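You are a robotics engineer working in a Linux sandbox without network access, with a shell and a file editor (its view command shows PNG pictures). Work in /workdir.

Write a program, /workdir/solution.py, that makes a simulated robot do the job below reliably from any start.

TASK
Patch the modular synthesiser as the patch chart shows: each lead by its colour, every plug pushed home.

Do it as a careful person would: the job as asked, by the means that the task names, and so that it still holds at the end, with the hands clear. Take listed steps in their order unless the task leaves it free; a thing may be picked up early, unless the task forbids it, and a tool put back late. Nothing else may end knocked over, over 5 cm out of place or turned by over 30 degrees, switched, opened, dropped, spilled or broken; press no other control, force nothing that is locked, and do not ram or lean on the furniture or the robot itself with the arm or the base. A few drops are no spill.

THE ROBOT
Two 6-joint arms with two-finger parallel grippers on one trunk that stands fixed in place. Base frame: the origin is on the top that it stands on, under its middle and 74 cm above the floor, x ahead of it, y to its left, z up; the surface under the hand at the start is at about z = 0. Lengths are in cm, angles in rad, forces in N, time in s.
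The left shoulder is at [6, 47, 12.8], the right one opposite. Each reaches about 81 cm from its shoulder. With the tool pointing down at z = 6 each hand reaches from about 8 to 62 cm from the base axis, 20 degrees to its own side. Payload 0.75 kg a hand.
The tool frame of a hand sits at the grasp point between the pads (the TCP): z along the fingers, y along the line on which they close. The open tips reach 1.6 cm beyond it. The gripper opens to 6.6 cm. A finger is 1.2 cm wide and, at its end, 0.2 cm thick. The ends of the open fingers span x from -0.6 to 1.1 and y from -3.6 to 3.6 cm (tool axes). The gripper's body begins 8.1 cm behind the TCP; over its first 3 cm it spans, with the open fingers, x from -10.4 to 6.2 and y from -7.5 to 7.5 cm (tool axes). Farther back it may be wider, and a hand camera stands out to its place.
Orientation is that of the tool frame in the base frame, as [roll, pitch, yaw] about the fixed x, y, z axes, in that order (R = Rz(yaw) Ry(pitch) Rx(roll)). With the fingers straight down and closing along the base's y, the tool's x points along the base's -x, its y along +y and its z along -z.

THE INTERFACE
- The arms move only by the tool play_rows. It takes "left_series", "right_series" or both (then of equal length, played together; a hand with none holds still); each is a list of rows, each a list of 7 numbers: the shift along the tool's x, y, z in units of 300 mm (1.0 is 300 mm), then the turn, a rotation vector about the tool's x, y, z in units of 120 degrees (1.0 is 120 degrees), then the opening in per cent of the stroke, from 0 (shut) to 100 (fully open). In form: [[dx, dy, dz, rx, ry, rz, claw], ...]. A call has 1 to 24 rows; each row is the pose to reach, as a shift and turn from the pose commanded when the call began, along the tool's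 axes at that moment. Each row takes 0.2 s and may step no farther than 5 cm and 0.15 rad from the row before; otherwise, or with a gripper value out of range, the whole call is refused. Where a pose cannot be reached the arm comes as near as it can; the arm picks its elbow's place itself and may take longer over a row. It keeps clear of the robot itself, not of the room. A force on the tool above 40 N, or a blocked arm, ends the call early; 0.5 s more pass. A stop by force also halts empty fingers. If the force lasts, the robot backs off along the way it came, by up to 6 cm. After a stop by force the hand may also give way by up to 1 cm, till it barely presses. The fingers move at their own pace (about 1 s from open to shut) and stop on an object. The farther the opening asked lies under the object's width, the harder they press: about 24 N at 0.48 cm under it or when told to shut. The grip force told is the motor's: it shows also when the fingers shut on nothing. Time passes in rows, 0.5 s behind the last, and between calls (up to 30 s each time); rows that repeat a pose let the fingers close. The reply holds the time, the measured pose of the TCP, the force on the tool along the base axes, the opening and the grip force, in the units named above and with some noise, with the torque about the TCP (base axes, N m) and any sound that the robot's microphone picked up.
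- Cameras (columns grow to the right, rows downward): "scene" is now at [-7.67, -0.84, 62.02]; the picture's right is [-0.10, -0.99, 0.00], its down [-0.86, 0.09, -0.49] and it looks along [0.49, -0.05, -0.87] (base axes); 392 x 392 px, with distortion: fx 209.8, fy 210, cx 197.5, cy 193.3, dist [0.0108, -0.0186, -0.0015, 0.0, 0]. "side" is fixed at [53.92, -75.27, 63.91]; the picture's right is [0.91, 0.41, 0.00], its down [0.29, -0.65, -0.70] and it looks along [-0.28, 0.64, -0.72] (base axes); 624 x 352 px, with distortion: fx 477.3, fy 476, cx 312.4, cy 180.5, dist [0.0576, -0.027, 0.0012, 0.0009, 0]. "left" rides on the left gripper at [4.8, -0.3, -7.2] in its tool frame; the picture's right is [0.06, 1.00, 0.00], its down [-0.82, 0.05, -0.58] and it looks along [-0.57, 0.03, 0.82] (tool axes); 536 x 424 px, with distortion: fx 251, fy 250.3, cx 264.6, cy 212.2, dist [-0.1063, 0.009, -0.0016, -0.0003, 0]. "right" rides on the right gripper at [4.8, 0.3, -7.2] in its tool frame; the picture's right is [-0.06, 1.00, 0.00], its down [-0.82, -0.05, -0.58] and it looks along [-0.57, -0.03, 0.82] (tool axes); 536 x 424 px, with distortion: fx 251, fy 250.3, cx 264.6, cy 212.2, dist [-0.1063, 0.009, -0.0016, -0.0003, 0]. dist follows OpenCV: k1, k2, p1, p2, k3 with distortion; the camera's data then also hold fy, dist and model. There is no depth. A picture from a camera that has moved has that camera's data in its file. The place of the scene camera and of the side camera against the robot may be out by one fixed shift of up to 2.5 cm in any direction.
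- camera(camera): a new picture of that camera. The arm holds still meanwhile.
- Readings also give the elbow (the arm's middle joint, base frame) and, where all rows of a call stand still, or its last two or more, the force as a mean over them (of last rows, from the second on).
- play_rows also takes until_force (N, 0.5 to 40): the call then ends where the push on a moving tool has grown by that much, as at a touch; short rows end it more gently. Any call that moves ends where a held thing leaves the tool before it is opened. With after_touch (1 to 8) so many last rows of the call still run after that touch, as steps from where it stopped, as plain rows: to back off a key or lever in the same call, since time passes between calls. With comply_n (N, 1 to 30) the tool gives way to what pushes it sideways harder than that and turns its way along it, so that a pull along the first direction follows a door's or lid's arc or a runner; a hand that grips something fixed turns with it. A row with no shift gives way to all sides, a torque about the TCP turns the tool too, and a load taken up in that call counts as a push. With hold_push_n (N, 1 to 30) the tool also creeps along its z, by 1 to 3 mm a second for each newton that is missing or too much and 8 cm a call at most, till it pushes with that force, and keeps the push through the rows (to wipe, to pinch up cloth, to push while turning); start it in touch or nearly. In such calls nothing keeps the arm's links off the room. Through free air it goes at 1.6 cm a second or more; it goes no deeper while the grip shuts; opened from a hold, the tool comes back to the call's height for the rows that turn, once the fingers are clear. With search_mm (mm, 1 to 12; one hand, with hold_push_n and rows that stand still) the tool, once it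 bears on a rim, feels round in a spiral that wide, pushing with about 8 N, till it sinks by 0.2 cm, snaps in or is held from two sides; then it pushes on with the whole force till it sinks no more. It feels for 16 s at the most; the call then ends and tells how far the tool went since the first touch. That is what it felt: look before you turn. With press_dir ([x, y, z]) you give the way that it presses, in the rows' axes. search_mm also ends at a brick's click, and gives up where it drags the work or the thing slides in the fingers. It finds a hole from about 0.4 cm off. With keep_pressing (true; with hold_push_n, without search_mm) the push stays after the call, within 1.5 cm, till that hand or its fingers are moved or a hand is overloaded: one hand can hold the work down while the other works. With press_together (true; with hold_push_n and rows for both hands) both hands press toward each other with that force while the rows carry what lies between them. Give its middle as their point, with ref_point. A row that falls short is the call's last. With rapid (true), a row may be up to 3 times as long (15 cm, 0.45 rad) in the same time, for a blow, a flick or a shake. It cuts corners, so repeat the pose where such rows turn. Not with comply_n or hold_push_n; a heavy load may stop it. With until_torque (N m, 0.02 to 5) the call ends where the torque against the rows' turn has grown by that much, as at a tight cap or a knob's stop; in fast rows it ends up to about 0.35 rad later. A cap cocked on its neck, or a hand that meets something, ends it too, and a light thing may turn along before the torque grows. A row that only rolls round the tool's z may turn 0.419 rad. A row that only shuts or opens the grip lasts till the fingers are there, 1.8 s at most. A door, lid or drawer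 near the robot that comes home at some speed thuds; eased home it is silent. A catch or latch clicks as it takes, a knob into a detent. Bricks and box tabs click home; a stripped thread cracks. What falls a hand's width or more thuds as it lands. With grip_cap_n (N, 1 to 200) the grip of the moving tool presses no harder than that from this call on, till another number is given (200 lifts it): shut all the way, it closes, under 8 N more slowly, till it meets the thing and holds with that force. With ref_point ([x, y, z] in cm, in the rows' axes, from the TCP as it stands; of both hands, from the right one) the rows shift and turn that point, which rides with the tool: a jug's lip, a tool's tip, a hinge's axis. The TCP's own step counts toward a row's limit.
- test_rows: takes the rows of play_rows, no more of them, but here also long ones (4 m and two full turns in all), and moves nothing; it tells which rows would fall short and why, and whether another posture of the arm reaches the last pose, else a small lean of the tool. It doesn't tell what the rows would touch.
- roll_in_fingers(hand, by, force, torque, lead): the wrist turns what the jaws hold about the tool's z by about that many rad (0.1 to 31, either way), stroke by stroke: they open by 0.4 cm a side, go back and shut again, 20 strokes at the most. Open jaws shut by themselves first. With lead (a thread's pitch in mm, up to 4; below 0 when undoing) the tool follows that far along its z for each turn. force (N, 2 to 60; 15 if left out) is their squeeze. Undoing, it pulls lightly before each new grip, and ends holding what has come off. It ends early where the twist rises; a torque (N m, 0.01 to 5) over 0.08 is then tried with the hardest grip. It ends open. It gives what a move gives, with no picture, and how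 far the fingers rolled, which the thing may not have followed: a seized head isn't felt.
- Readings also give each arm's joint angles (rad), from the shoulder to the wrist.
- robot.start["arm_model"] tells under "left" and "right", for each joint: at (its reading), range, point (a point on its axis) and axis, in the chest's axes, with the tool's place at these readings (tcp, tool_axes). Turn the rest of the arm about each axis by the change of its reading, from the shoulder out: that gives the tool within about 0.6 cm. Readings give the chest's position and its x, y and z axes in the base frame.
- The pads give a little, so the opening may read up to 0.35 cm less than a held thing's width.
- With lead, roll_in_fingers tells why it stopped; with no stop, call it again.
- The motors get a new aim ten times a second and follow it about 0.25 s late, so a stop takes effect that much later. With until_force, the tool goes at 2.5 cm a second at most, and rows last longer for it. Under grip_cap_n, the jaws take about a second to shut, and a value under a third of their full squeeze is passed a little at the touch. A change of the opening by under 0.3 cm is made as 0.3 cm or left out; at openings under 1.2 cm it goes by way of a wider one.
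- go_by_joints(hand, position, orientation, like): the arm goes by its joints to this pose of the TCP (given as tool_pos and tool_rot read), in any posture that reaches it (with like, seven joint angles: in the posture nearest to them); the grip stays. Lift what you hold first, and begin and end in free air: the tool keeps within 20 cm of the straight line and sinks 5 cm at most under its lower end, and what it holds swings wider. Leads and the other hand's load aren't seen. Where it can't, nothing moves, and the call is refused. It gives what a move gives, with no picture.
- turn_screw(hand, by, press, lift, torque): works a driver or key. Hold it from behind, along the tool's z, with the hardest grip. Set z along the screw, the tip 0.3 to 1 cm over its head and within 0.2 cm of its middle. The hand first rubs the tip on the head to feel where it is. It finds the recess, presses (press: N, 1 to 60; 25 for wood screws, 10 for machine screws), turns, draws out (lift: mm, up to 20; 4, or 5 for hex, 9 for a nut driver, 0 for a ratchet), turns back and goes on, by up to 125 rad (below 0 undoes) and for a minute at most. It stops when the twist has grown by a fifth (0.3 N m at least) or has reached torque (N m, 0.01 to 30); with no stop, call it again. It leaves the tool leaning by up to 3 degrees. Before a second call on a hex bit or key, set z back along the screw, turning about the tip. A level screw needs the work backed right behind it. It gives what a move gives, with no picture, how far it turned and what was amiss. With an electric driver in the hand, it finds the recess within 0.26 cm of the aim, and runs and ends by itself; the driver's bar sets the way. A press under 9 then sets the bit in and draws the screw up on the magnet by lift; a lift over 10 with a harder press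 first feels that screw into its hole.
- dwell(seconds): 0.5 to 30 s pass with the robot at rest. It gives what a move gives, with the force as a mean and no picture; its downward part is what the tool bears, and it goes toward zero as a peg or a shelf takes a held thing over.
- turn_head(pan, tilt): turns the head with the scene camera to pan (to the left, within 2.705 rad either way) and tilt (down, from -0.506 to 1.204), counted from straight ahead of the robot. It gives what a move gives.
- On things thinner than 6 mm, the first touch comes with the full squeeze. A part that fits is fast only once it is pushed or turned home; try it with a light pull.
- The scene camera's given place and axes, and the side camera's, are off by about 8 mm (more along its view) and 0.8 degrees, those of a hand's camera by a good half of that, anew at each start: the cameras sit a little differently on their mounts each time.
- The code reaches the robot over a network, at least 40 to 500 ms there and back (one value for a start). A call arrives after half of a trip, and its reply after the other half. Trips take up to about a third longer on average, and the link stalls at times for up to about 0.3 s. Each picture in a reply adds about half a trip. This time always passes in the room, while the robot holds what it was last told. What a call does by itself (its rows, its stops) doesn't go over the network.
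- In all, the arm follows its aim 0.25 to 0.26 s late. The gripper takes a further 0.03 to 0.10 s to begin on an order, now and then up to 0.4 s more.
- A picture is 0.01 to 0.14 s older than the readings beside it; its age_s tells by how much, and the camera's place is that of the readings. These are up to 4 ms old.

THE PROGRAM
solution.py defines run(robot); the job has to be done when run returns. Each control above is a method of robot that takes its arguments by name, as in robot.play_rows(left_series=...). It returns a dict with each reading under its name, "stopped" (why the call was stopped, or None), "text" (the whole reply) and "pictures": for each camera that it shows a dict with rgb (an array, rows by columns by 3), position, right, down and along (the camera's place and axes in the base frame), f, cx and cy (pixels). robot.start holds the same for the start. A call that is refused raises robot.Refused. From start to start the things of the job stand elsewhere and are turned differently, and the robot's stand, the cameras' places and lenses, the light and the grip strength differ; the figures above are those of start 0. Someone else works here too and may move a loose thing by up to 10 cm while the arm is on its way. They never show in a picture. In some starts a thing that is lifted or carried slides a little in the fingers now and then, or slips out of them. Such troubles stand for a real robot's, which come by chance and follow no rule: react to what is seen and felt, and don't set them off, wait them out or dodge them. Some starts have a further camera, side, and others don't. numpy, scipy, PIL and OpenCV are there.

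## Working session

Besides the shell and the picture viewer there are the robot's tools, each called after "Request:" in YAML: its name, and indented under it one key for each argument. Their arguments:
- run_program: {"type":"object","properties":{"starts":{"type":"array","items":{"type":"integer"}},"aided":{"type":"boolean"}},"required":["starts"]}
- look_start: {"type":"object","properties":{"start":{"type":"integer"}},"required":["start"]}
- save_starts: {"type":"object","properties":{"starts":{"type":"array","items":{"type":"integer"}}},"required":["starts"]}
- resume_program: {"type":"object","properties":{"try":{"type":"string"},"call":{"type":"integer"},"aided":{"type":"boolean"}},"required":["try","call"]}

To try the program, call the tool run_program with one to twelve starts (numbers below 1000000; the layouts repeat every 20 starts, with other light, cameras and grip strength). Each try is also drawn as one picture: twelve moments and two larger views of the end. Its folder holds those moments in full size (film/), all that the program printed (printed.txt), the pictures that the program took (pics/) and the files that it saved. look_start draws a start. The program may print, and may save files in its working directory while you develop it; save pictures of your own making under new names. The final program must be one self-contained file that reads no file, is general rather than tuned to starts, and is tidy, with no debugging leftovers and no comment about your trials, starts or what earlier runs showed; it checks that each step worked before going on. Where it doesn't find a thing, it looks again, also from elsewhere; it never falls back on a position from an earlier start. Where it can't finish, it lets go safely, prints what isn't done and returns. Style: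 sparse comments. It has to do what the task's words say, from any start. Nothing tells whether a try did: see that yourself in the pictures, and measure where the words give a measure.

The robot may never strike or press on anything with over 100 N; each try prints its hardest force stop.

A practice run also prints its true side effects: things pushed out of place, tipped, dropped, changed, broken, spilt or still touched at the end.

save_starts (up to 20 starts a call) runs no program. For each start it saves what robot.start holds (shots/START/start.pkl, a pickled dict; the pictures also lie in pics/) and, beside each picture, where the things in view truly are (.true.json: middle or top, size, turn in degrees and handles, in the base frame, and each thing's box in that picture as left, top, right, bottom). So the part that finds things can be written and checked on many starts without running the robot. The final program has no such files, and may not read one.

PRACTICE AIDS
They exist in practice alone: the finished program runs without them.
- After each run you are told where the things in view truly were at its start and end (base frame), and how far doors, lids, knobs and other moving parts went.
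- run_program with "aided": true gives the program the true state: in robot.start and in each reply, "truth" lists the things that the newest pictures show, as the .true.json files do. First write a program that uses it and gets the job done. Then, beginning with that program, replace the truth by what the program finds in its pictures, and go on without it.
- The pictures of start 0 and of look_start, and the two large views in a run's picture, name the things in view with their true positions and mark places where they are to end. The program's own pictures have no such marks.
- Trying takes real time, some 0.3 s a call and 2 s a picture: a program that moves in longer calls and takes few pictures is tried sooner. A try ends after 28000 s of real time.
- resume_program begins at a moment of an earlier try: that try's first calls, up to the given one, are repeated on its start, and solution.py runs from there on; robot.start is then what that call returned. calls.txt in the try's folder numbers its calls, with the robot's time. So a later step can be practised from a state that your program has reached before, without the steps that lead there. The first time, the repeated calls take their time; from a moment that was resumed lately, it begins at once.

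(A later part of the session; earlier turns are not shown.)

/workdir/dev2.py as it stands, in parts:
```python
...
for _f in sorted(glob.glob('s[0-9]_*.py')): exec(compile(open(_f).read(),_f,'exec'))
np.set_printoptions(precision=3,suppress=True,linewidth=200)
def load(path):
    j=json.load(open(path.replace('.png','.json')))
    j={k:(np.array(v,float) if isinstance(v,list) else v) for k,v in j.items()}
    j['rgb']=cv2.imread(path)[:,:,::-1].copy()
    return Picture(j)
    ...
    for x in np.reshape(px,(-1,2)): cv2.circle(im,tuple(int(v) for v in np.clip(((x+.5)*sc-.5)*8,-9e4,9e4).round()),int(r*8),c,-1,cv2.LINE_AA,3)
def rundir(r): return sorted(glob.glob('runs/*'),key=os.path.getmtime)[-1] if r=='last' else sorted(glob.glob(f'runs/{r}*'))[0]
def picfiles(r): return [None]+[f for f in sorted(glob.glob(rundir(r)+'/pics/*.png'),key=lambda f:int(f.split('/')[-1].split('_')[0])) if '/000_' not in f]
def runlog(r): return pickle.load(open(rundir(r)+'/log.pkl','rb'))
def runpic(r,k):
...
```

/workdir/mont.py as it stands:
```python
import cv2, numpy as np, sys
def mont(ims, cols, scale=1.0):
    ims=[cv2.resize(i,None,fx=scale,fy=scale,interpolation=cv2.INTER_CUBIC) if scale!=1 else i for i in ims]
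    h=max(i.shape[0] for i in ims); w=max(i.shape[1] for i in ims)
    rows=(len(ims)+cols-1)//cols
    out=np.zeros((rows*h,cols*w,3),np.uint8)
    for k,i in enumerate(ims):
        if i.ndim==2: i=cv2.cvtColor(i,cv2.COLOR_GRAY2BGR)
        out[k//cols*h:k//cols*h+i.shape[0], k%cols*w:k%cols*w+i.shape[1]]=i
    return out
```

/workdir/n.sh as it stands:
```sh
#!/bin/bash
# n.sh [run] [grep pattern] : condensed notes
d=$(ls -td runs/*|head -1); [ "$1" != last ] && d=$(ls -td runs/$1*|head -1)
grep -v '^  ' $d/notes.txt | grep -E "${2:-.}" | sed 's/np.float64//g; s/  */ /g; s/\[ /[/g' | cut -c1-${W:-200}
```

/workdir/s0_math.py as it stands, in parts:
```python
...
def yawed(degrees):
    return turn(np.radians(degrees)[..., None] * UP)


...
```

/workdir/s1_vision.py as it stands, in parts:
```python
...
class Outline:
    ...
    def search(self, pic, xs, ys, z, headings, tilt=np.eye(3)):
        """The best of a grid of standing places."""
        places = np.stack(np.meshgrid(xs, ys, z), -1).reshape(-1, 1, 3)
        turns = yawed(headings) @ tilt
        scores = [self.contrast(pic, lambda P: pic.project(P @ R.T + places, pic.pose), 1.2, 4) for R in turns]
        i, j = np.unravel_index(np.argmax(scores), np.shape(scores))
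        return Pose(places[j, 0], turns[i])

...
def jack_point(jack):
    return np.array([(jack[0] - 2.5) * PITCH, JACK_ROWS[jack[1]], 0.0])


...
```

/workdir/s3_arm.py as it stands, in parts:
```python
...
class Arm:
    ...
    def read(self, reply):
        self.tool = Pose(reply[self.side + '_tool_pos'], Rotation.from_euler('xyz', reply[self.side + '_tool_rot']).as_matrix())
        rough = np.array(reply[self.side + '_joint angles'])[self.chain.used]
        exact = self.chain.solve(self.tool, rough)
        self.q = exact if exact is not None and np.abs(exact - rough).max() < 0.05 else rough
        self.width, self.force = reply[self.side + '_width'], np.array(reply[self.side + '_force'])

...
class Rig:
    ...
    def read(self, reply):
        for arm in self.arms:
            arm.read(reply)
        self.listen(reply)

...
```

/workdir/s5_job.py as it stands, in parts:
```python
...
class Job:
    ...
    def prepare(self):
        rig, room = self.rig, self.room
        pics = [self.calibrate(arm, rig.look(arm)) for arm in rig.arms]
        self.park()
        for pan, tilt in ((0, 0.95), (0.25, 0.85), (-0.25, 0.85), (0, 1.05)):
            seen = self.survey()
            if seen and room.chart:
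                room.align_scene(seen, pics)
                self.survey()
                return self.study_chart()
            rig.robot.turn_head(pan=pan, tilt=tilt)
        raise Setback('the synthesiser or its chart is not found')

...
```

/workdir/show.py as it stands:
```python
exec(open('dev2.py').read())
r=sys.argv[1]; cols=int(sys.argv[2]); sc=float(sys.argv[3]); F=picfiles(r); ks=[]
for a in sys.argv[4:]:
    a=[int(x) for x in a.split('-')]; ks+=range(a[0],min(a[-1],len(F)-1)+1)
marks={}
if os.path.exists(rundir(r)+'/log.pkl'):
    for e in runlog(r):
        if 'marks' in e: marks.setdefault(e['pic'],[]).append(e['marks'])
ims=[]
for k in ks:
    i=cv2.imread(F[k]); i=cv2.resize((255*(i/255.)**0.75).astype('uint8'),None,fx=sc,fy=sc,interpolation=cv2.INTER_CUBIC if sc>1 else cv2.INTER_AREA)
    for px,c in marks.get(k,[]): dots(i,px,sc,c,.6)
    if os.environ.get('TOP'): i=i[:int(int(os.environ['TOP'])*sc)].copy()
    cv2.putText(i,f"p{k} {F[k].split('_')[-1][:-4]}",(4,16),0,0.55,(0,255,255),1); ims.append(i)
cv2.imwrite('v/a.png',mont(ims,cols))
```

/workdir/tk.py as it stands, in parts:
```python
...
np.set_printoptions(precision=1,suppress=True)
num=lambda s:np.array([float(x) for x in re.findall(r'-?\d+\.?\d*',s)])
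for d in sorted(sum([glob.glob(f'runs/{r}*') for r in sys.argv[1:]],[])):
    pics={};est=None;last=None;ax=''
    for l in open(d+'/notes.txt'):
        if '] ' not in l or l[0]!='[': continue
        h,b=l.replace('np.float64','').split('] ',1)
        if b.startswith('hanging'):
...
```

```bash
cd /workdir && f(){ W=170 ./n.sh $1 "$2" | grep -E 'plug|HOVER|push|stir|SNAP|proud|lowered|over' | sed 's/\[(\[.*//' ; }; f 024_start43 '^\[(7[0-9]|8[0-9]|9[0-9]|10[0-6]) '; echo; f 024_start45 '^\[(7[0-9]|8[0-9]|9[0-9]|1[01][0-9]|12[0-3]) '
```

```text
[70 p24] plug [0.82, 0.4] in hand [2.52 0.01 1.42] [0.88 0. 0.48] face [-7.7 -2.75 5.21] axis [0.11 -0.11] 
[73 p24] lowered [0.01 -0.01 -0.19]
[75 p26] plug [0.74, 0.36] in hand [2.49 -0.02 1.43] [0.83 -0.01 0.56] face [-7.97 -0.13 1.83] axis [-0.02 0.09] 
[75 p26] HOVER [-0.38 -0.1 0.44] 5.44 angle 55.84
[78 p26] lowered [-0.04 -0.05 0.08]
[80 p28] plug [0.36, 0.28] in hand [2.71 -0.02 0.75] [0.81 -0.04 0.59] face [-7.13 -0.34 2.09] axis [0.02 0.04] 
[80 p28] plug [0.5, 0.36] in hand [3.13 -0.05 0.92] [0.83 -0.02 0.55] face [-7.07 -0.42 1.65] axis [0.02 -0. ] 
[80 p28] HOVER [0.57 -0.52 0.25] 0.96 angle 56.44
[83 p28] lowered [0.07 0.11 -0.06]
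[85 p30] plug [0.74, 0.42] in hand [2.51 0.04 1.49] [0.87 0.01 0.49] face [-8.03 0.93 2.03] axis [-0. -0.08] 
[85 p30] HOVER [-0.41 0.72 0.64] 4.56 angle 60.81
[86 p30] push [0.33 -0.11 -0.06] [3.1 10.1 0. ] 0.78
[87 p30] push [0.29 -0.2 -0.06] [2.3 7.4 3.2] 0.78
[88 p30] push [0.21 -0.22 -0.07] [1.5 0.1 5.3] 0.76
[89 p30] push [0.15 -0.18 -0.06] [0.3 -4.6 8.2] 0.76
[90 p30] stir [-0.19 -0.14 -0.16] [-1.4 -8.7 8.3] 0.67
[91 p30] push [0.1 -0.04 -0.19] [-0.7 -9.5 11.7] 0.63
[92 p30] stir [0.35 -0.03 -0.24] [1.3 -6.7 11.1] 0.6
[93 p30] push [0.34 -0.02 -0.24] [3.7 3.3 13. ] 0.6
[94 p30] stir [-0.16 -0.14 -0.38] [-1.9 -9.9 14.8] 0.6
[97 p32] plug [0.78, 0.38] in hand [2.22 -0.02 1.35] [0.67 -0.03 0.74] face [-7.53 0.22 1.37] axis [-0.06 0.26] 
[97 p32] NO SNAP [0.01 0.49 0.02]
[100 p34] plug [0.7, 0.24] in hand [2.13 -0.04 1.49] [0.55 -0.03 0.84] face [-6.94 -1.31 5.06] axis [-0.1 0.4] 
[104 p34] lowered [-0.17 0. 0.03]
[106 p36] plug [0.44, 0.38] in hand [2.46 0.06 0.57] [0.53 -0.02 0.85] face [-6.77 -0.38 1.88] axis [-0.01 0. ] 
[106 p36] HOVER [0.84 -0.48 0.48] 0.36 angle 32.22
[106 p36] SETBACK the plug sits badly in the fingers

[72 p24] proud red (0, 0) [((-0.03), 0.94)]
[75 p24] CHECKPOINT over (1, 0) t 127.6
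[77 p26] plug [0.7, 0.48] in hand [1.68 -0.01 1.73] [0.74 0. 0.67] face [-6.42 -3.27 5.21] axis [-0.14 -0.02] 
[80 p26] lowered [0.04 0.09 -0.06]
[82 p28] plug [0.64, 0.3] in hand [1.79 0.03 1.41] [0.79 0.02 0.61] face [-7.67 -0.08 1.9 ] axis [0. -0.07] 
[82 p28] HOVER [-0.05 -0.27 0.5 ] 3.93 angle 52.34
[85 p28] lowered [0.02 0.05 0.48]
[87 p30] plug [0.62, 0.22] in hand [1.97 0.06 1.02] [0.86 0.03 0.51] face [-7.49 -0.1 2.37] axis [0.01 -0.12] 
[87 p30] HOVER [0.15 -0.37 0.98] 6.86 angle 59.6
[90 p30] lowered [0.06 -0.04 0.32]
[92 p32] plug [0.52, 0.3] in hand [2.21 -0.02 0.5 ] [0.93 0. 0.36] face [-7.15 -0.19 2.13] axis [0.05 -0.15] 
[92 p32] HOVER [0.55 -0.5 0.75] 9.07 angle 68.61
[93 p32] push [-0.04 -0.08 0.42] [-0.8 -1.2 2.4] 0.81
[94 p32] push [-0.03 -0.05 -0.01] [-2.7 -6.9 2.8] 0.81
[95 p32] push [0.04 0.04 -0.01] [-3.7 -9.4 4.2] 0.81
[96 p32] push [0.06 0.06 -0.02] [-3.6 -4.3 8.4] 0.81
[97 p32] stir [0.01 0.24 -0.12] [-1.6 -4.5 6.4] 0.78
[98 p32] push [0.01 0.21 -0.13] [2.1 4.5 10.4] 0.78
[99 p32] stir [-0.4 0.18 -0.43] [-4.3 -9.9 9.5] 0.83
[100 p32] push [-0.36 0.22 -0.44] [-3.5 -0.3 10.5] 0.83
[101 p32] stir [-0.63 0.21 -0.95] [-4. -5.5 8.1] 0.83
[102 p32] push [-0.41 0.31 -0.95] [-5.6 -7.3 9.9] 0.83
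[103 p32] push [-0.38 0.33 -1.09] [-6. -3.3 12.1] 0.83
[104 p32] push [-0.47 0.29 -1.55] [-5.2 2.7 11.4] 0.85
[105 p32] push [-0.4 0.31 -1.8 ] [-8.1 -3. 14. ] 0.83
[106 p32] push [-0.33 0.32 -1.79] [-6.8 -1.7 16.2] 0.83
[107 p32] stir [-0.14 0.35 -1.78] [-5.2 0.2 14.1] 0.83
[108 p32] push [-0.15 0.32 -1.82] [-3.1 4.8 16.7] 0.83
[109 p32] stir [-0.22 0.24 -1.93] [-0.9 7.6 14.8] 0.85
[110 p32] push [-0.21 0.23 -1.91] [-0.3 7.2 18.3] 0.85
[111 p32] stir [-0.2 0.24 -1.91] [-4.7 2.8 18.4] 0.85
[112 p32] push [-0.2 0.24 -1.91] [-3.9 8.2 23.3] 0.83
[113 p32] stir [-0.23 0.23 -1.92] [-2. 8.3 21.3] 0.85
[114 p32] push [-0.21 0.23 -1.91] [-1.9 8.1 23.7] 0.85
[115 p32] stir [-0.2 0.22 -1.91] [-2.5 4.6 24.5] 0.85
[116 p32] push [-0.2 0.22 -1.9 ] [-1.2 8. 26.4] 0.85
[117 p32] stir [-0.22 0.22 -1.91] [1. 17.8 28.1] 0.85
[120 p34] plug [0.14, 0.42] in hand [2.61 -0.01 -0.12] [0.89 0.03 0.46] face [-7.68 -0.54 -0.63] axis [-0.02 -0.01] 
[120 p34] plug [0.24, 0.36] in hand [1.81 -0.03 -0.59] [0.93 0.05 0.36] face [-7.65 -0.58 0.3 ] axis [-0.02 -0.11] 
[123 p35] proud red (1, 0) [((0.76), 0.08)]
[123 p35] SETBACK the plug is not in its jack
```

```bash
cd /workdir && python3 show.py 024_start45 5 0.75 25-34 && cp v/a.png v/b.png && python3 show.py 024_start43 5 0.75 23-32 && python3 -c "
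import cv2,numpy as np
cv2.imwrite('v/a.png',np.vstack([cv2.imread('v/b.png'),cv2.imread('v/a.png')]))"
```

```text
(no output)
```

View /workdir/v/a.png

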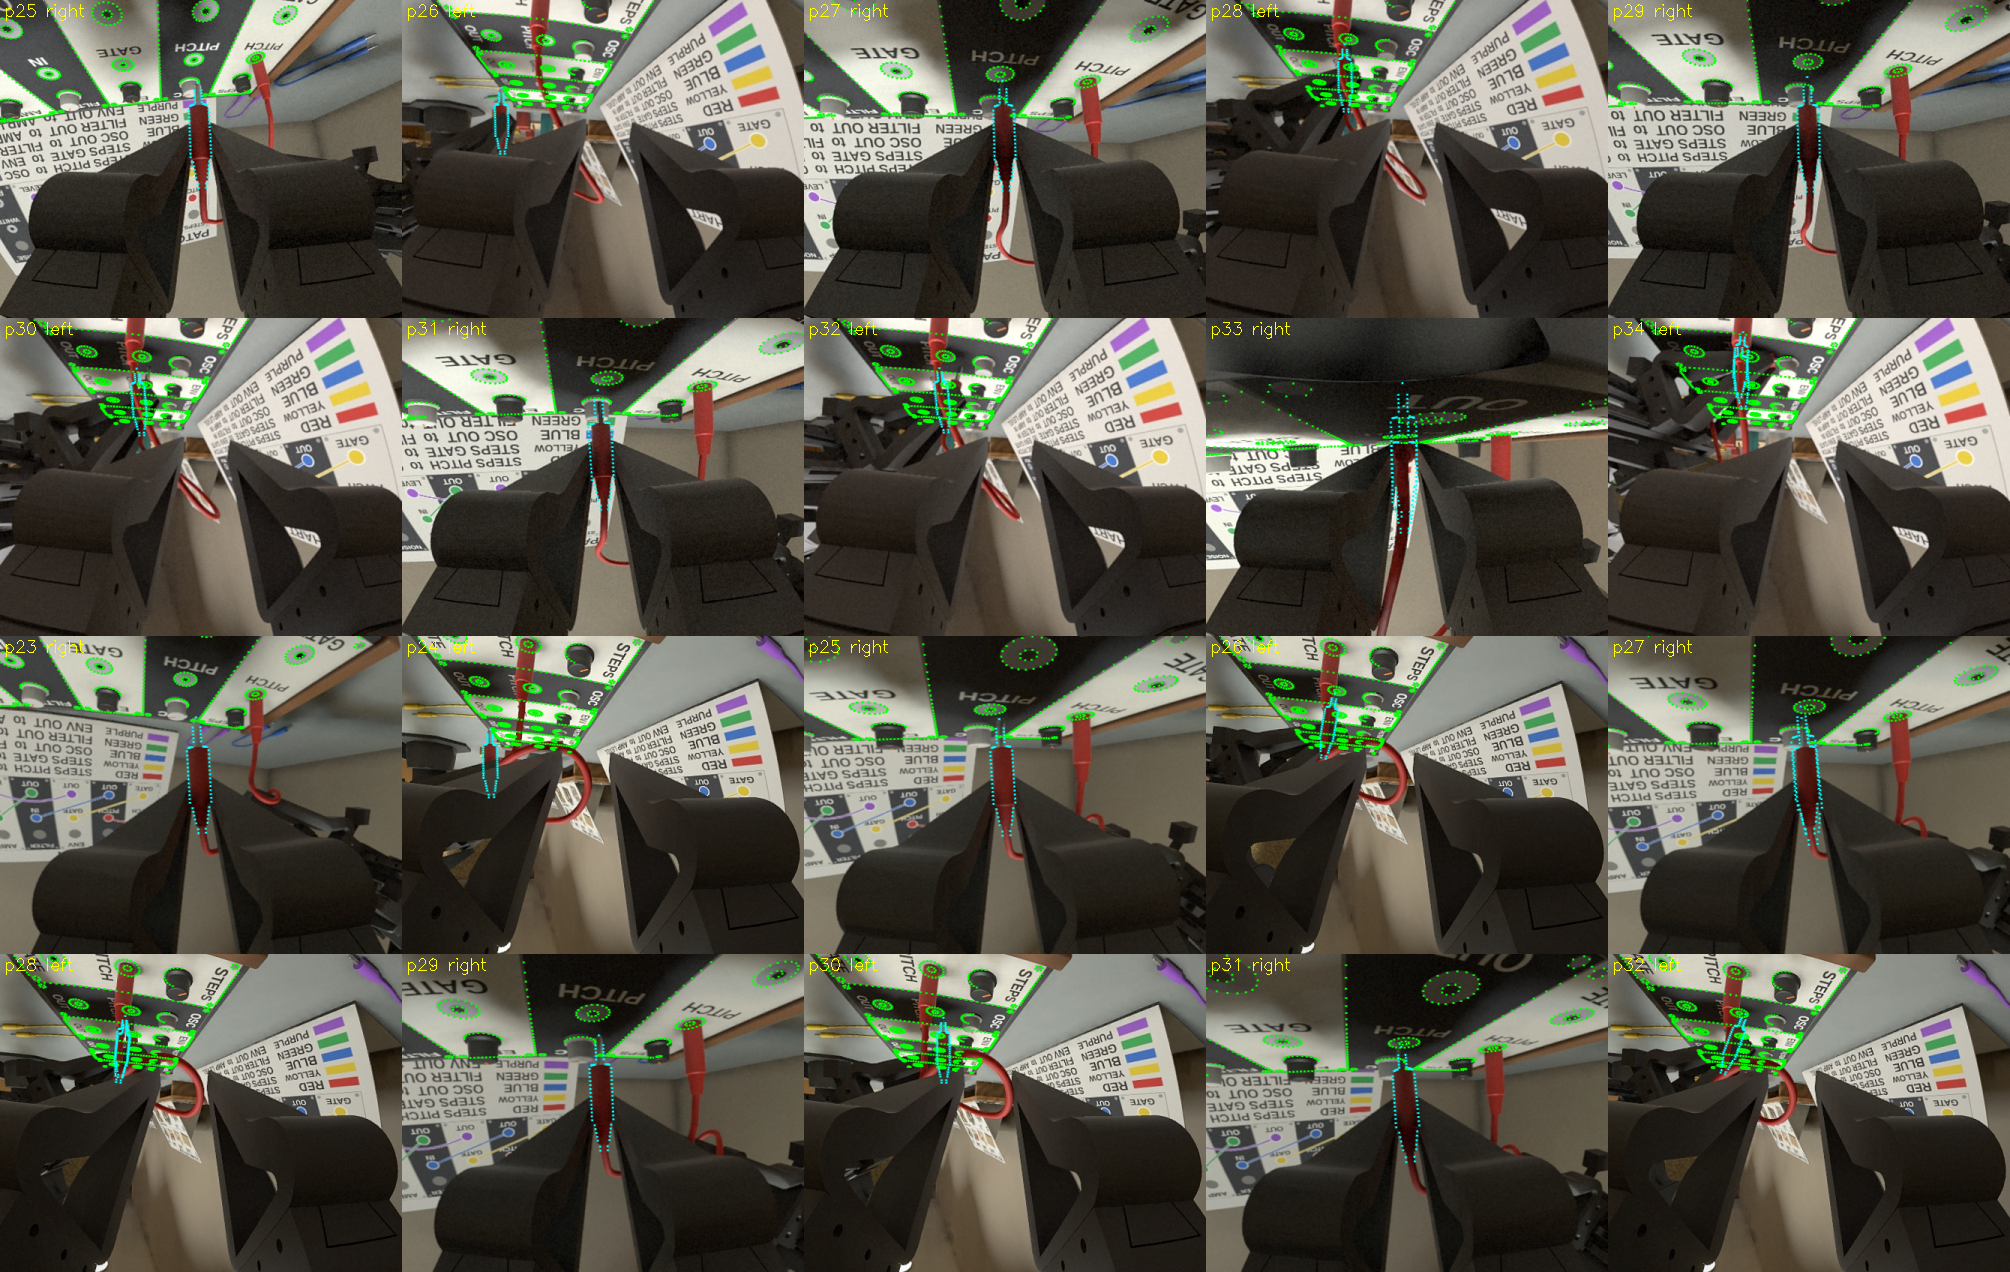

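```bash
cd /workdir && cat > hv.py <<'E'
import re,glob,sys,numpy as np,json
np.set_printoptions(precision=2,suppress=True,sign=' ',floatmode='fixed')
num=lambda s:np.array([float(x) for x in re.findall(r'-?\d+\.?\d*',s)])
exec(open('dev2.py').read().split('np.set_print')[0])
for d in sorted(sum([glob.glob(f'runs/{r}*') for r in sys.argv[1:]],[])):
    s=int(d.split('start')[1].split('_')[0]); T=[t for t in truth_(s%20) if 'synthesiser' in t['name']][0] if 0 else None
    L=[l.replace('np.float64','') for l in open(d+'/notes.txt') if l[0]=='[']
    seated={};rows=[];jack=None
    for l in L:
        h,b=l.split('] ',1)
        if b.startswith('CHECKPOINT over'): jack=tuple(int(x) for x in num(b)[:2])
        elif b.startswith('watch'): w=num(b)
        elif b.startswith('plug ['):
            sh=num(b.split(']')[0]); v=num(b.split('face')[1]); last=(sh,v[:3],v[3:5],v[5:].reshape(-1,4))
        elif b.startswith('HOVER'): hv=(h[1:],jack,w,num(b))+last; rows.append([hv,0,0]); depth=9
        elif b.startswith('push') and rows: rows[-1][1]=1; depth=num(b)[2]
        elif b.startswith('stir') and rows and depth>-.4: rows[-1][2]+=1
    for e in pickle.load(open(d+'/log.pkl','rb')):
        for t in e.get('truth',[]):
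            if 'plug' in t['name'] and abs(t['centre'][2]-6.1)<.06 and t['tilt']<3: seated[tuple(t['centre'][:2])]=1
            if 'synthesiser' in t['name']: S=t
    P=np.array(list(seated)); R=yawed(np.array(float(S['turn_degrees'] if 'turn_degrees' in S else [v for k,v in S.items() if 'turn' in k][0])+90-90))
    for (h,jack,w,hv,sh,face,ax,tr),pushed,rim in rows:
        if not pushed or not len(tr): continue
        tr=tr[np.abs(tr[:,2]-8.1).argmin()]; c=P[np.linalg.norm(P-tr[:2],axis=1).argmin()]
        true=(np.r_[tr[:2]-c,0]@R)[:2]; est=face[:2]-ax*1.1-jack_point(jack)[:2]
        print(s,h,jack,'sh',sh,'true-est',(true-est).round(2),'dz',round(tr[2]-6.1-face[2],2),'tilt',tr[3],round(hv[3]),'rim',rim)
E
python3 hv.py 024
```

```text
Traceback (most recent call last):
  File "/workdir/hv.py", line 22, in <module>
    P=np.array(list(seated)); R=yawed(np.array(float(S['turn_degrees'] if 'turn_degrees' in S else [v for k,v in S.items() if 'turn' in k][0])+90-90))
                                                                                                   ~~~~~~~~~~~~~~~~~~~~~~~~~~~~~~~~~~~~~~~^^^
IndexError: list index out of range
```

```bash
cd /workdir && python3 - <<'E'
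import pickle,glob
L=pickle.load(open(glob.glob('runs/024_start40*/log.pkl')[0],'rb'))
for e in L:
    if e.get('truth'):
        for t in e['truth']:
            if 'synthesiser' in t['name'] or t['name']=='red plug': print(t)
        break
E
```

```text
{'name': 'red plug', 'centre': [21.3, 22.4, 0.5], 'size': [1.0, 1.0, 5.0], 'yaw': 112.0, 'tilt': 90, 'foot_top_z': [0.0, 1.0]}
{'name': 'red plug', 'centre': [22.6, 19.0, 0.5], 'size': [1.0, 1.0, 5.0], 'yaw': 112.0, 'tilt': 90, 'foot_top_z': [0.0, 1.0]}
{'name': 'modular synthesiser', 'centre': [30.2, -3.7, 3.1], 'size': [32.9, 14.4, 6.2], 'yaw': -77.0, 'tilt': 0, 'foot_top_z': [0.0, 6.2]}
```

```bash
cd /workdir && sed -i "s/R=yawed(np.array(float(S\['turn_degrees'\].*/R=yawed(np.array(float(S['yaw'])))/" hv.py && python3 hv.py 024
```

```text
40 50 p20 (0, 0) sh [ 0.82  0.66] true-est [-0.04 -0.10] dz 0.05 tilt 2.0 1 rim 1
40 76 p25 (1, 0) sh [ 0.76  0.22] true-est [ 0.01 -0.01] dz -0.04 tilt 1.0 1 rim 0
40 137 p43 (2, 0) sh [ 0.66  0.20] true-est [ 0.06  0.05] dz -0.04 tilt 4.0 0 rim 2
40 156 p49 (2, 0) sh [ 0.62  0.22] true-est [ 0.00 -0.01] dz 0.04 tilt 2.0 1 rim 1
40 182 p54 (0, 1) sh [ 0.72  0.56] true-est [-0.04 -0.10] dz 0.02 tilt 1.0 0 rim 1
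40 247 p70 (3, 0) sh [ 0.90  0.46] true-est [-0.05 -0.02] dz 0.04 tilt 1.0 1 rim 0
40 272 p75 (1, 1) sh [ 0.68  0.42] true-est [-0.02  0.00] dz -0.03 tilt 2.0 1 rim 1
40 333 p92 (4, 0) sh [ 0.64  0.48] true-est [-0.01 -0.07] dz 0.09 tilt 1.0 1 rim 2
40 352 p98 (4, 0) sh [ 0.84  0.42] true-est [ 0.01 -0.04] dz 0.05 tilt 2.0 0 rim 3
40 372 p104 (4, 0) sh [ 0.88  0.34] true-est [-0.03  0.04] dz 0.04 tilt 1.0 3 rim 3
40 410 p114 (4, 0) sh [ 0.74  0.40] true-est [-0.02 -0.08] dz 0.02 tilt 1.0 1 rim 0
40 437 p119 (3, 1) sh [ 0.86  0.54] true-est [-0.09 -0.01] dz 0.04 tilt 1.0 0 rim 0
40 505 p137 (2, 1) sh [ 0.56  0.32] true-est [ 0.02 -0.05] dz 0.04 tilt 1.0 1 rim 1
40 591 p159 (2, 1) sh [ 0.70  0.44] true-est [-0.12 -0.12] dz 0.07 tilt 2.0 1 rim 1
40 620 p164 (4, 1) sh [ 0.56  0.16] true-est [ 0.12 -0.08] dz 0.0 tilt 3.0 0 rim 1
41 57 p23 (0, 0) sh [ 0.54  0.44] true-est [ 0.04 -0.06] dz 0.0 tilt 3.0 0 rim 0
41 78 p28 (1, 0) sh [ 0.74  0.46] true-est [ 0.07 -0.02] dz 0.07 tilt 1.0 2 rim 0
41 212 p71 (2, 0) sh [ 0.50  0.46] true-est [ 0.09 -0.01] dz 0.04 tilt 1.0 1 rim 0
41 242 p78 (0, 1) sh [ 0.78  0.60] true-est [-0.01 -0.10] dz -0.03 tilt 0.0 1 rim 0
41 321 p101 (3, 0) sh [ 0.48  0.66] true-est [ 0.09 -0.09] dz 0.03 tilt 1.0 0 rim 0
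41 344 p106 (1, 1) sh [ 0.66  0.32] true-est [-0.18 -0.04] dz 0.04 tilt 1.0 1 rim 0
41 407 p125 (4, 0) sh [ 0.60  0.46] true-est [-0.07  0.11] dz 0.0 tilt 2.0 2 rim 0
41 444 p134 (3, 1) sh [ 0.74  0.20] true-est [-0.00  0.04] dz 0.0 tilt 1.0 1 rim 0
42 50 p20 (0, 0) sh [ 0.76  0.48] true-est [-0.09 -0.01] dz 0.0 tilt 1.0 1 rim 0
42 76 p25 (1, 0) sh [ 0.84  0.42] true-est [-0.05 -0.03] dz 0.0 tilt 1.0 1 rim 1
42 134 p41 (2, 0) sh [ 0.74  0.58] true-est [-0.06 -0.06] dz -0.01 tilt 1.0 1 rim 0
42 158 p46 (0, 1) sh [ 0.78  0.52] true-est [ 0.05 -0.03] dz -0.02 tilt 1.0 1 rim 1
42 214 p62 (3, 0) sh [ 0.72  0.40] true-est [ 0.12 -0.08] dz -0.01 tilt 1.0 0 rim 0
42 239 p67 (1, 1) sh [ 0.56  0.50] true-est [-0.06 -0.09] dz 0.14 tilt 1.0 0 rim 1
42 308 p85 (4, 0) sh [ 0.82  0.36] true-est [ 0.03 -0.11] dz 0.02 tilt 1.0 1 rim 0
42 376 p102 (4, 0) sh [ 0.64  0.52] true-est [-0.08 -0.02] dz 0.07 tilt 0.0 1 rim 1
42 400 p107 (3, 1) sh [ 0.66  0.46] true-est [-0.15 -0.04] dz 0.03 tilt 1.0 1 rim 0
42 458 p123 (2, 1) sh [ 0.60  0.60] true-est [-0.04  0.05] dz -0.02 tilt 1.0 2 rim 0
42 525 p140 (2, 1) sh [ 0.74  0.26] true-est [-0.06 -0.03] dz 0.02 tilt 1.0 1 rim 1
43 52 p21 (0, 0) sh [ 0.82  0.50] true-est [-0.01 -0.04] dz 0.03 tilt 1.0 0 rim 0
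43 85 p30 (1, 0) sh [ 0.74  0.42] true-est [-0.04 -0.03] dz -0.03 tilt 5.0 5 rim 3
43 151 p50 (0, 0) sh [ 0.72  0.46] true-est [-0.03 -0.00] dz 0.01 tilt 1.0 1 rim 1
43 184 p59 (1, 0) sh [ 0.68  0.26] true-est [ 0.01  0.13] dz -0.01 tilt 1.0 8 rim 1
43 252 p79 (2, 0) sh [ 0.72  0.60] true-est [ 0.07  0.01] dz 0.01 tilt 1.0 1 rim 1
43 284 p86 (0, 1) sh [ 0.80  0.38] true-est [ 0.02 -0.03] dz 0.03 tilt 0.0 1 rim 0
43 352 p107 (3, 0) sh [ 0.78  0.54] true-est [ 0.06 -0.03] dz -0.02 tilt 1.0 1 rim 0
43 379 p112 (1, 1) sh [ 0.62  0.46] true-est [ 0.02 -0.09] dz 0.03 tilt 2.0 0 rim 1
43 445 p131 (4, 0) sh [ 0.78  0.48] true-est [ 0.04  0.00] dz 0.01 tilt 1.0 0 rim 0
43 474 p138 (3, 1) sh [ 0.80  0.58] true-est [ 0.05  0.00] dz 0.01 tilt 2.0 2 rim 0
43 550 p161 (2, 1) sh [ 0.74  0.50] true-est [-0.01 -0.07] dz -0.02 tilt 0.0 0 rim 0
43 579 p168 (4, 1) sh [ 0.70  0.30] true-est [-0.02 -0.05] dz 0.04 tilt 1.0 1 rim 0
44 66 p27 (0, 0) sh [ 0.52  0.52] true-est [ 0.05  0.00] dz 0.09 tilt 1.0 0 rim 0
44 100 p34 (1, 0) sh [ 0.54  0.58] true-est [ 0.05  0.01] dz 0.01 tilt 0.0 0 rim 2
44 172 p53 (2, 0) sh [ 0.70  0.62] true-est [ 0.04 -0.06] dz 0.02 tilt 0.0 0 rim 1
44 206 p58 (0, 1) sh [ 0.80  0.42] true-est [-0.01 -0.05] dz -0.01 tilt 3.0 2 rim 0
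44 274 p77 (3, 0) sh [ 0.94  0.08] true-est [ 0.05 -0.08] dz 0.07 tilt 8.0 3 rim 1
44 303 p82 (1, 1) sh [ 0.64  0.38] true-est [-0.00 -0.02] dz 0.0 tilt 1.0 1 rim 1
44 393 p112 (4, 0) sh [ 0.84  0.48] true-est [-0.04  0.03] dz 0.07 tilt 2.0 1 rim 1
44 421 p117 (3, 1) sh [ 0.70  0.54] true-est [-0.06 -0.02] dz 0.05 tilt 1.0 1 rim 0
44 488 p138 (2, 1) sh [ 0.68  0.44] true-est [ 0.00 -0.06] dz -0.02 tilt 1.0 1 rim 1
44 513 p143 (4, 1) sh [ 0.48  0.30] true-est [ 0.05  0.07] dz 0.06 tilt 1.0 2 rim 2
44 538 p151 (4, 1) sh [ 0.54  0.34] true-est [ 0.08  0.04] dz 0.03 tilt 2.0 1 rim 1
45 57 p23 (0, 0) sh [ 0.82  0.56] true-est [-0.07 -0.05] dz 0.06 tilt 1.0 1 rim 0
45 92 p32 (1, 0) sh [ 0.52  0.30] true-est [-0.27  0.72] dz -0.13 tilt 12.0 9 rim 2
45 169 p49 (0, 0) sh [ 0.76  0.56] true-est [-0.08 -0.08] dz 0.07 tilt 2.0 1 rim 0
45 203 p58 (1, 0) sh [ 0.80  0.32] true-est [ 0.00  0.03] dz 0.06 tilt 6.0 5 rim 0
45 267 p77 (2, 0) sh [ 0.64  0.36] true-est [-0.01 -0.02] dz -0.09 tilt 2.0 1 rim 3
45 291 p82 (0, 1) sh [ 0.84  0.36] true-est [ 0.09 -0.05] dz 0.03 tilt 1.0 1 rim 0
45 354 p101 (3, 0) sh [ 0.82  0.08] true-est [ 0.02 -0.18] dz 0.17 tilt 1.0 1 rim 0
45 377 p106 (1, 1) sh [ 0.80  0.58] true-est [-0.01  0.01] dz 0.03 tilt 1.0 0 rim 0
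45 444 p123 (4, 0) sh [ 0.84  0.46] true-est [-0.09 -0.04] dz 0.07 tilt 2.0 0 rim 1
45 469 p128 (3, 1) sh [ 0.66  0.54] true-est [-0.06 -0.09] dz -0.04 tilt 1.0 1 rim 1
45 529 p145 (2, 1) sh [ 0.82  0.56] true-est [-0.06 -0.01] dz 0.05 tilt 1.0 0 rim 0
45 550 p150 (4, 1) sh [ 0.72  0.28] true-est [ 0.01 -0.01] dz 0.03 tilt 2.0 3 rim 0
```

```bash
cd /workdir && f(){ W=170 ./n.sh $1 "$2" | grep -E 'plug|HOVER|push|stir|SNAP|proud|lowered|over' | sed 's/\[(\[.*//' ; }; f 024_start40 '^\[(32[6-9]|3[3-7][0-9]|38[0-6]|40[4-9]|41[0-9]|42[0-2]) '
```

```text
[326 p88] CHECKPOINT over (4, 0) t 474.1
[328 p90] plug [0.82, 0.44] in hand [2.23 0.08 1.75] [0.76 0.06 0.64] face [8.67 -2.97 4.25] axis [-0.08 0. ] 
[331 p90] lowered [0.06 0.03 0.06]
[333 p92] plug [0.64, 0.48] in hand [2.32 0.07 1.79] [0.77 0.05 0.63] face [7.68 0.26 1.91] axis [0.02 -0.01] 
[333 p92] HOVER [0.08 0.16 0.51] 0.94 angle 50.55
[334 p92] push [0.04 -0.04 0.28] [0.7 1.4 3. ] 0.79
[335 p92] push [0.05 0.01 0.03] [0.3 1.4 3.3] 0.79
[336 p92] push [0.08 0.04 -0.09] [-0.4 0.3 5.5] 0.79
[337 p92] push [0.03 0.13 -0.12] [0. 1.4 9.5] 0.79
[338 p92] stir [-0.19 0.09 -0.15] [-2.1 -2. 9.5] 0.82
[339 p92] push [-0.17 0.07 -0.15] [-1.4 -4.4 11.6] 0.82
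[340 p92] stir [-0.15 0.13 -0.18] [-1.5 -2.3 12.2] 0.82
[341 p92] push [-0.15 0.1 -0.18] [-2.1 -2.8 14. ] 0.82
[344 p94] plug [0.76, 0.44] in hand [2.13 -0.04 1.75] [0.74 -0.01 0.67] face [7.62 0.23 1.36] axis [0.06 0.05] 
[344 p94] NO SNAP [0.09 0.2 -0.04]
[347 p96] plug [0.94, 0.34] in hand [2.12 -0.03 1.73] [0.74 -0.01 0.68] face [8.15 -1.38 5.33] axis [0.07 0.04] 
[350 p96] lowered [0.03 0.02 0.03]
[352 p98] plug [0.84, 0.42] in hand [2.13 -0.04 1.76] [0.74 -0.01 0.68] face [7.65 0.24 1.95] axis [0.01 -0. ] 
[352 p98] HOVER [0.04 0.14 0.55] 0.46 angle 47.48
[353 p98] push [0.02 -0.08 0.29] [-0.6 1.6 3.1] 0.82
[354 p98] push [0.08 -0.01 -0.03] [0. 1.3 3.9] 0.82
[355 p98] push [0.13 0.05 -0.04] [-2.4 -0.7 6.1] 0.82
[356 p98] push [0.07 0.01 -0.04] [0.6 0.9 9.4] 0.82
[357 p98] stir [-0.02 0. -0.05] [-1.5 -2.9 9.2] 0.82
[358 p98] push [0.01 -0.01 -0.06] [-0.9 -3. 13.1] 0.82
[359 p98] stir [-0.05 -0.02 -0.09] [-3. -4.7 13.6] 0.82
[360 p98] push [-0.06 -0.01 -0.1 ] [-3. -5.9 14.5] 0.82
[361 p98] stir [-0.06 0.07 -0.15] [-1.9 -4.5 14.8] 0.82
[364 p100] plug [0.88, 0.4] in hand [1.98 -0.09 1.76] [0.7 -0.05 0.72] face [7.59 0.38 1.44] axis [0.03 0.06] 
[364 p100] NO SNAP [0.02 0.36 0.05]
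[367 p102] plug [0.76, 0.24] in hand [1.99 -0.08 1.74] [0.68 -0.04 0.74] face [8.11 -1.21 5.4 ] axis [0.03 0.08] 
[370 p102] lowered [0.03 -0.03 -0. ]
[372 p104] plug [0.88, 0.34] in hand [2.01 -0.09 1.78] [0.7 -0.05 0.71] face [7.72 0.21 1.86] axis [0.02 -0.04] 
[372 p104] HOVER [0.13 0.05 0.46] 2.65 angle 44.75
[373 p104] push [0.21 -0.14 0.25] [1.5 0.9 3.2] 0.82
[374 p104] push [0.02 -0.04 0.13] [0.3 1.2 2.1] 0.82
[375 p104] push [-0.04 0.1 -0.03] [-1.1 0.8 4.5] 0.82
[376 p104] push [-0.02 0.12 -0.04] [-1.3 0.6 8.2] 0.82
[377 p104] stir [0.03 0.11 -0.05] [-0.3 -0.6 7.8] 0.82
[378 p104] push [0.02 0.01 -0.04] [-0.5 -3.5 9.4] 0.82
[379 p104] stir [-0.06 -0.01 -0.07] [-2.9 -5. 11.7] 0.82
[380 p104] push [0.06 0.01 -0.1 ] [-0.3 -0.1 12.4] 0.82
[381 p104] stir [0.05 -0.03 -0.12] [-0.9 -3.1 13. ] 0.82
[382 p104] push [0.07 -0.01 -0.13] [-0.8 -3.3 14.7] 0.82
[385 p106] plug [0.88, 0.38] in hand [1.93 -0.02 1.74] [0.7 0. 0.72] face [7.54 0.33 1.36] axis [-0.04 -0.03] 
[385 p106] NO SNAP [-0.14 0.19 -0.03]
[386 p106] SETBACK the plug does not go in
[405 p112] plug [0.72, 0.5] in hand [2.02 -0.02 1.74] [0.78 -0. 0.63] face [8.78 -2.79 4.48] axis [-0.02 0. ] 
[408 p112] lowered [0.04 -0.05 0.04]
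[410 p114] plug [0.74, 0.4] in hand [2. 0.01 1.75] [0.78 0.01 0.63] face [7.65 0.27 1.98] axis [-0.01 -0.01] 
[410 p114] HOVER [0.02 0.15 0.58] 0.96 angle 51.29
[411 p114] push [0.13 -0.01 0.32] [1.5 0.8 2.9] 0.79
[412 p114] push [0.07 -0.01 0.17] [0.8 0.1 3.2] 0.79
[413 p114] push [-0.03 -0.01 -0.08] [0.9 -0.1 3.1] 0.79
[414 p114] push [-0.02 0.02 -0.11] [0.3 0.2 5.6] 0.79
[415 p114] push [-0.1 -0.06 -0.4 ] [1.2 0.8 4.6] 0.82
[416 p114] push [-0.12 -0.04 -0.86] [-2.3 -3.3 6.7] 0.82
[417 p114] push [0.05 0.09 -0.96] [-7.3 -6.3 14.2] 0.84
[418 p114] stir [0.06 0.07 -0.96] [-3.9 -4.9 10.8] 0.84
[419 p114] push [0.06 0.07 -0.96] [-0.7 -2.5 12.3] 0.84
[420 p114] stir [0.06 0.06 -0.96] [-1.9 -4.6 12.9] 0.84
[421 p114] push [0.06 0.06 -0.96] [-0.4 -4.5 14.5] 0.84
[422 p114] stir [0.04 0.05 -0.97] [-0.8 -5.5 14.6] 0.82
```

```bash
cd /workdir && python3 ins.py 024 | python3 -c "
import sys,re,numpy as np
rows=[]
for l in sys.stdin:
    m=re.search(r'hov (\d) \[(.*?)\].*touch \[(.*?)\] rim (\d+) deep (\d+) maxF (\S+).*end (\S+) ?(SNAP)?',l)
    if not m: continue
    h=np.array(m[2].split(),float); t=np.array(m[3].split(),float)
    rows.append((np.hypot(*h[:2]),int(m[1]),*h[:2],np.hypot(*t),int(m[4]),int(m[5]),float(m[6]),bool(m[8])))
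R=np.array(rows)
for a,b in ((0,.07),(.07,.11),(.11,.16),(.16,.25),(.25,2)):
    k=(R[:,0]>=a)&(R[:,0]<b); print(a,b,k.sum(),'rim0',(R[k,5]==0).mean().round(2),'rim>1',(R[k,5]>1).sum(),'nosnap',(R[k,8]==0).sum(),'deep',R[k,6].mean().round(1),'F',R[k,7].mean().round())
for n in (1,2,3):
    k=R[:,1]==n; print(n,k.sum(),R[k,2:4].mean(0).round(2),R[k,2:4].std(0).round(2))
print(np.sort(R[R[:,8]>0,7]).round())
"; for s in 40 41 42 43 44 45; do W=100 ./n.sh 024_start$s 'HOVER|over' | sed 's/.*HOVER//; s/.*CHECKPOINT over/\n/; s/ t .*//; s/angle.*//' | tr -d '\n' | sed 's/ (/\n(/g'; echo; done | head -70 | cut -c1-130
```

```text
0 0.07 11 rim0 0.55 rim>1 1 nosnap 1 deep 2.5 F 17.0
0.07 0.11 12 rim0 0.33 rim>1 1 nosnap 2 deep 2.4 F 18.0
0.11 0.16 14 rim0 0.57 rim>1 2 nosnap 2 deep 1.2 F 15.0
0.16 0.25 27 rim0 0.56 rim>1 3 nosnap 1 deep 1.7 F 16.0
0.25 2 5 rim0 0.6 rim>1 2 nosnap 2 deep 2.8 F 18.0
1 44 [0.01 0.07] [0.1 0.1]
2 17 [-0.01  0.07] [0.09 0.08]
3 8 [0.05 0.16] [0.26 0.33]
[12. 12. 12. 12. 12. 13. 13. 13. 13. 13. 13. 13. 13. 13. 14. 14. 14. 14.
 14. 14. 14. 14. 15. 15. 15. 15. 15. 15. 15. 15. 15. 15. 15. 15. 15. 16.
 16. 16. 16. 16. 17. 17. 18. 18. 18. 19. 19. 20. 20. 20. 20. 20. 20. 20.
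 21. 22. 23. 23. 25. 26. 26.]

(0, 0) [0.17 0.13 0.85] 1.23 
(1, 0) [0.02 0.24 0.54] 0.91 
(2, 0) [-0.01 0.05 0.54] 0.44  [0.02 0.06 0.56] 1.25 
(0, 1) [0.04 0.09 0.38] 0.19 
(3, 0) [-0.17 0.1 0.76] 0.91 
(1, 1) [0.07 0.03 0.53] 1.4 
(4, 0) [0.08 0.16 0.51] 0.94  [0.04 0.14 0.55] 0.46  [0.13 0.05 0.46] 2.65 
(4, 0) [0.02 0.15 0.58] 0.96 
(3, 1) [-0.01 0.03 0.56] 0.2 
(2, 1) [0.28 0.12 0.76] 1.35  [-0.02 0. 0.56] 0.98 
(4, 1)
(2, 1)
(2, 1) [0.15 0.1 0.73] 0.97 
(4, 1) [-0.02 0.05 0.4 ] 0.16 

(0, 0) [-0.26 0.12 0.36] 1.21  [0.09 0. 0.6 ] 0.19 
(1, 0) [-0.02 -0.05 0.63] 2.04 
(2, 0) [0.11 0.06 0.53] 6.03  [-0.22 -0.03 0.78] 6.43  [0.01 0.29 0.66] 0.71 
(0, 1) [0.95 -0.45 0.65] 1.88  [0.01 0.17 0.73] 0.63 
(3, 0)
(3, 0) [-0.07 -0.03 0.37] 0.42 
(1, 1) [0.04 -0.17 0.26] 1.37 
(4, 0) [0.13 0.18 0.5 ] 1.6 
(3, 1) [0.21 0.25 0.48] 9.31  [-0.31 0.17 0.48] 0.93  [-0.02 -0.05 0.5 ] 0.55 

(0, 0) [0.2 0.04 0.6 ] 0.56 
(1, 0) [-0.15 -0.04 0.8 ] 1.19 
(2, 0) [0.01 0.03 0.61] 1.27 
(0, 1) [-0.16 0.08 0.33] 1.12 
(3, 0) [-0.22 -0.03 0.51] 0.24 
(1, 1) [0.07 -0.02 0.26] 0.31 
(4, 0) [0.01 0.1 0.68] 1.02 
(3, 1)
(4, 0)
(4, 0) [-0.21 -0.17 0.74] 1.21  [-0. 0.1 0.63] 0.64 
(3, 1) [0.22 -0.07 0.57] 1.3 
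(2, 1) [-0.05 0.22 0.72] 1.71 
(4, 1) [0.36 -1.38 0.95] 27.56 
(2, 1)
(2, 1) [0.17 -0.03 0.48] 0.84 
(2, 1)
(2, 1)
(2, 1)
(2, 1)

(0, 0) [-0.11 0.06 0.47] 0.43 
(1, 0) [-0.38 -0.1 0.44] 5.44  [0.57 -0.52 0.25] 0.96  [-0.41 0.72 0.64] 4.56  [0.84 -0.48 0.48] 0.36 
(0, 0)
(0, 0) [-0.19 0.05 0.39] 0.6 
(1, 0) [-0.42 0.06 0.38] 7.55  [0.38 0.14 0.31] 7.41  [-0.13 0.07 0.62] 7.51 
(2, 0) [0.08 -0.07 0.39] 1.32 
(0, 1) [0.26 0.23 0.76] 2.18  [0.12 0.16 0.47] 1.37 
(3, 0) [-0.23 -0.57 0.4 ] 6.42  [-0.4 -0.07 0.68] 1.05  [0.2 0.2 0.52] 0.73 
(1, 1) [0.01 0.21 0.67] 0.4 
(4, 0) [-0.06 -0.11 0.19] 0.23 
(3, 1) [-0.18 -0.2 0.18] 2.45  [-0.02 0.06 0.99] 1.54 
(2, 1) [-0.03 0.26 0.56] 0.38  [-0.01 -0.03 1.02] 0.12 
(4, 1) [-0.4 0.04 0.46] 0.8  [-0.08 0.04 0.46] 0.52 

(0, 0) [-0.55 0.4 0.3 ] 2.39  [0.28 0.18 0.49] 0.37  [0.03 0.21 0.71] 0.21 
(1, 0) [-0.04 0.45 0.78] 0.97  [-0.07 0.18 0.79] 0.32 
(2, 0) [-0.13 0.34 0.94] 1.46  [-0.15 0.13 0.98] 0.37 
(0, 1) [-0.09 0.21 0.62] 1.76 
(3, 0) [0.15 -0.61 0.92] 8.37  [-0.03 -0.04 0.73] 2.97 
(1, 1) [-0.1 0.22 0.4 ] 0.76 
(4, 0) [-0.14 0.26 0.97] 0.48  [0.01 0.2 0.63] 0.74 
(3, 1) [0.09 0.12 0.15] 0.96 
(2, 1) [-0.49 0.64 0.32] 1.03  [-0.07 0.1 0.62] 1.39 
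(4, 1) [0.01 -0.09 0.54] 1.59  [-0.07 0.29 0.7 ] 0.71  [-0.06 -0.04 0.57] 0.53 
```

```bash
cd /workdir && f(){ W=210 ./n.sh $1 "$2" | grep -E 'plug|HOVER|SNAP|proud|lowered|over|regr|pull|taken' ; }; f 024_start40 '^\[(489|505|5[2-5][0-9]) '; echo; f 024_start42 '^\[(297|308|32[0-8]|447|458|47[0-9]|48[0-3]) '; python3 show.py 024_start40 5 0.75 136-140 && cp v/a.png v/b.png && python3 show.py 024_start42 5 0.75 84-88 124-128 && python3 -c "
import cv2,numpy as np
cv2.imwrite('v/a.png',np.vstack([cv2.imread('v/b.png'),cv2.imread('v/a.png')]))"
```

```text
[489 p131] taken 0.77 [1.88 -0. 2.31] 49.56
[505 p137] plug [0.56, 0.32] in hand [2.24 0.01 2.27] [0.84 -0.01 0.54] face [-2.56 -4.07 1.96] axis [-0. -0.02] [([25.6, -2.2, 8.1], 1), ([27.6, -11.7, 14.3], 31)]
[505 p137] HOVER [-0.02 0. 0.56] 0.98 angle 57.44
[523 p138] proud purple (2, 1) [((0.01), 0.64)]
[525 p138] CHECKPOINT over (4, 1) t 743.6
[527 p140] plug [0.48, 0.5] in hand [2.2 -0. 1.41] [0.97 0. 0.25] face [8.73 -7.39 4.56] axis [0.06 -0.41] [([25.6, -2.2, 6.1], 0), ([25.5, -13.8, 10.6], 24)]
[527 p140] SETBACK the plug sits badly in the fingers
[529 p140] CHECKPOINT over (2, 1) t 749.6
[531 p142] proud purple (2, 1) [((0.55), 0.46), ((-0.01), 0.6)]
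[534 p144] proud purple (2, 1) [((1.14), 0.5), ((0.25), 0.38)]
[536 p144] regripped 0.79
[537 p144] pull [0.01 0. 0. ] [-3.1 7.2 -0.2] 0.79
[538 p144] pull [0.02 -0.01 0.01] [-1.9 6.6 -3.9] 0.79
[539 p144] pull [0.03 -0.01 0.02] [-2.3 7.7 -8.8] 0.79
[540 p144] pull [0.02 0. 0.11] [-1.1 7.3 -10.6] 0.79
[541 p144] pull [0.04 -0.01 0.2 ] [-1.3 3.9 -13.5] 0.79
[542 p144] pull [0.05 -0.03 0.25] [-2.2 1.6 -14.5] 0.79
[543 p144] pull [0.05 -0.05 0.3 ] [-1.3 -0.6 -16.9] 0.79
[544 p144] pull [0.1 -0.07 0.4 ] [-1.8 -2.3 -18.6] 0.79
[545 p144] pull [0.12 -0.1 0.44] [-1.5 -9. -20.7] 0.79
[546 p144] pull [0.15 -0.18 0.46] [-1.4 -12.5 -22.8] 0.79
[547 p144] pull [0.34 -0.36 1.06] [0.7 -22.3 -17.2] 0.79
[548 p144] pull [0.23 -0.35 5.64] [0.5 -1.6 -4.4] 0.79
[552 p145] proud purple (2, 1) [((0.25), 0.0)]
[552 p145] SETBACK the plug is not in its jack

[297 p81] taken 0.81 [1.79 0. 2.45] 48.67
[308 p85] plug [0.82, 0.36] in hand [2.15 0.17 1.88] [0.67 0.11 0.73] face [7.61 0.21 2.08] axis [0.02 -0. ] [([37.8, -2.0, 14.7], 81), ([33.4, -8.8, 8.2], 1)]
[308 p85] HOVER [0.01 0.1 0.68] 1.02 angle 42.62
[323 p86] proud green (4, 0) [((-0.02), 0.96)]
[326 p86] CHECKPOINT over (3, 1) t 565.7
[328 p88] plug [0.32, 0.02] in hand [1.43 0.09 2.71] [0.75 0.05 0.65] face [2.4 -5.73 4.86] axis [-0.08 0.1 ] [([27.1, -3.0, 11.1], 62), ([33.3, -8.8, 6.1], 1)]
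[328 p88] plug [0.4, 0.08] in hand [1.27 0.17 3.26] [0.71 0.1 0.7 ] face [2.49 -5.2 4.66] axis [-0.1 0.17] [([27.1, -3.0, 11.1], 62), ([33.3, -8.8, 6.1], 1)]
[328 p88] SETBACK the held plug is not made out
[447 p119] taken 0.81 [1.89 0. 2.13] 51.54
[458 p123] plug [0.6, 0.6] in hand [1.26 -0.3 2.85] [0.76 -0.16 0.62] face [-2.6 -3.92 2.12] axis [0.01 0.03] [([30.0, 1.7, 8.2], 1), ([27.4, -8.8, 13.0], 23)]
[458 p123] HOVER [-0.05 0.22 0.72] 1.71 angle 50.71
[474 p124] proud purple (2, 1) [((-0.0), 0.82)]
[476 p124] CHECKPOINT over (4, 1) t 813.9
[478 p126] plug [0.66, 0.04] in hand [1.97 -0.02 2.15] [0.76 -0. 0.65] face [8.64 -6.61 4.19] axis [-0.04 0.01] [([29.8, 1.6, 6.1], 1), ([26.3, -9.5, 10.4], 27)]
[481 p126] lowered [-0.1 0.04 0.02]
[483 p128] plug [0.7, 0.62] in hand [2.33 -0. 1.45] [0.97 -0. 0.23] face [7.75 -4.87 2.19] axis [0.16 -0.43] [([29.8, 1.6, 6.1], 1), ([28.8, -8.5, 8.2], 29)]
[483 p128] HOVER [0.36 -1.38 0.95] 27.56 angle 76.65
[483 p128] SETBACK the plug sits badly in the fingers
```

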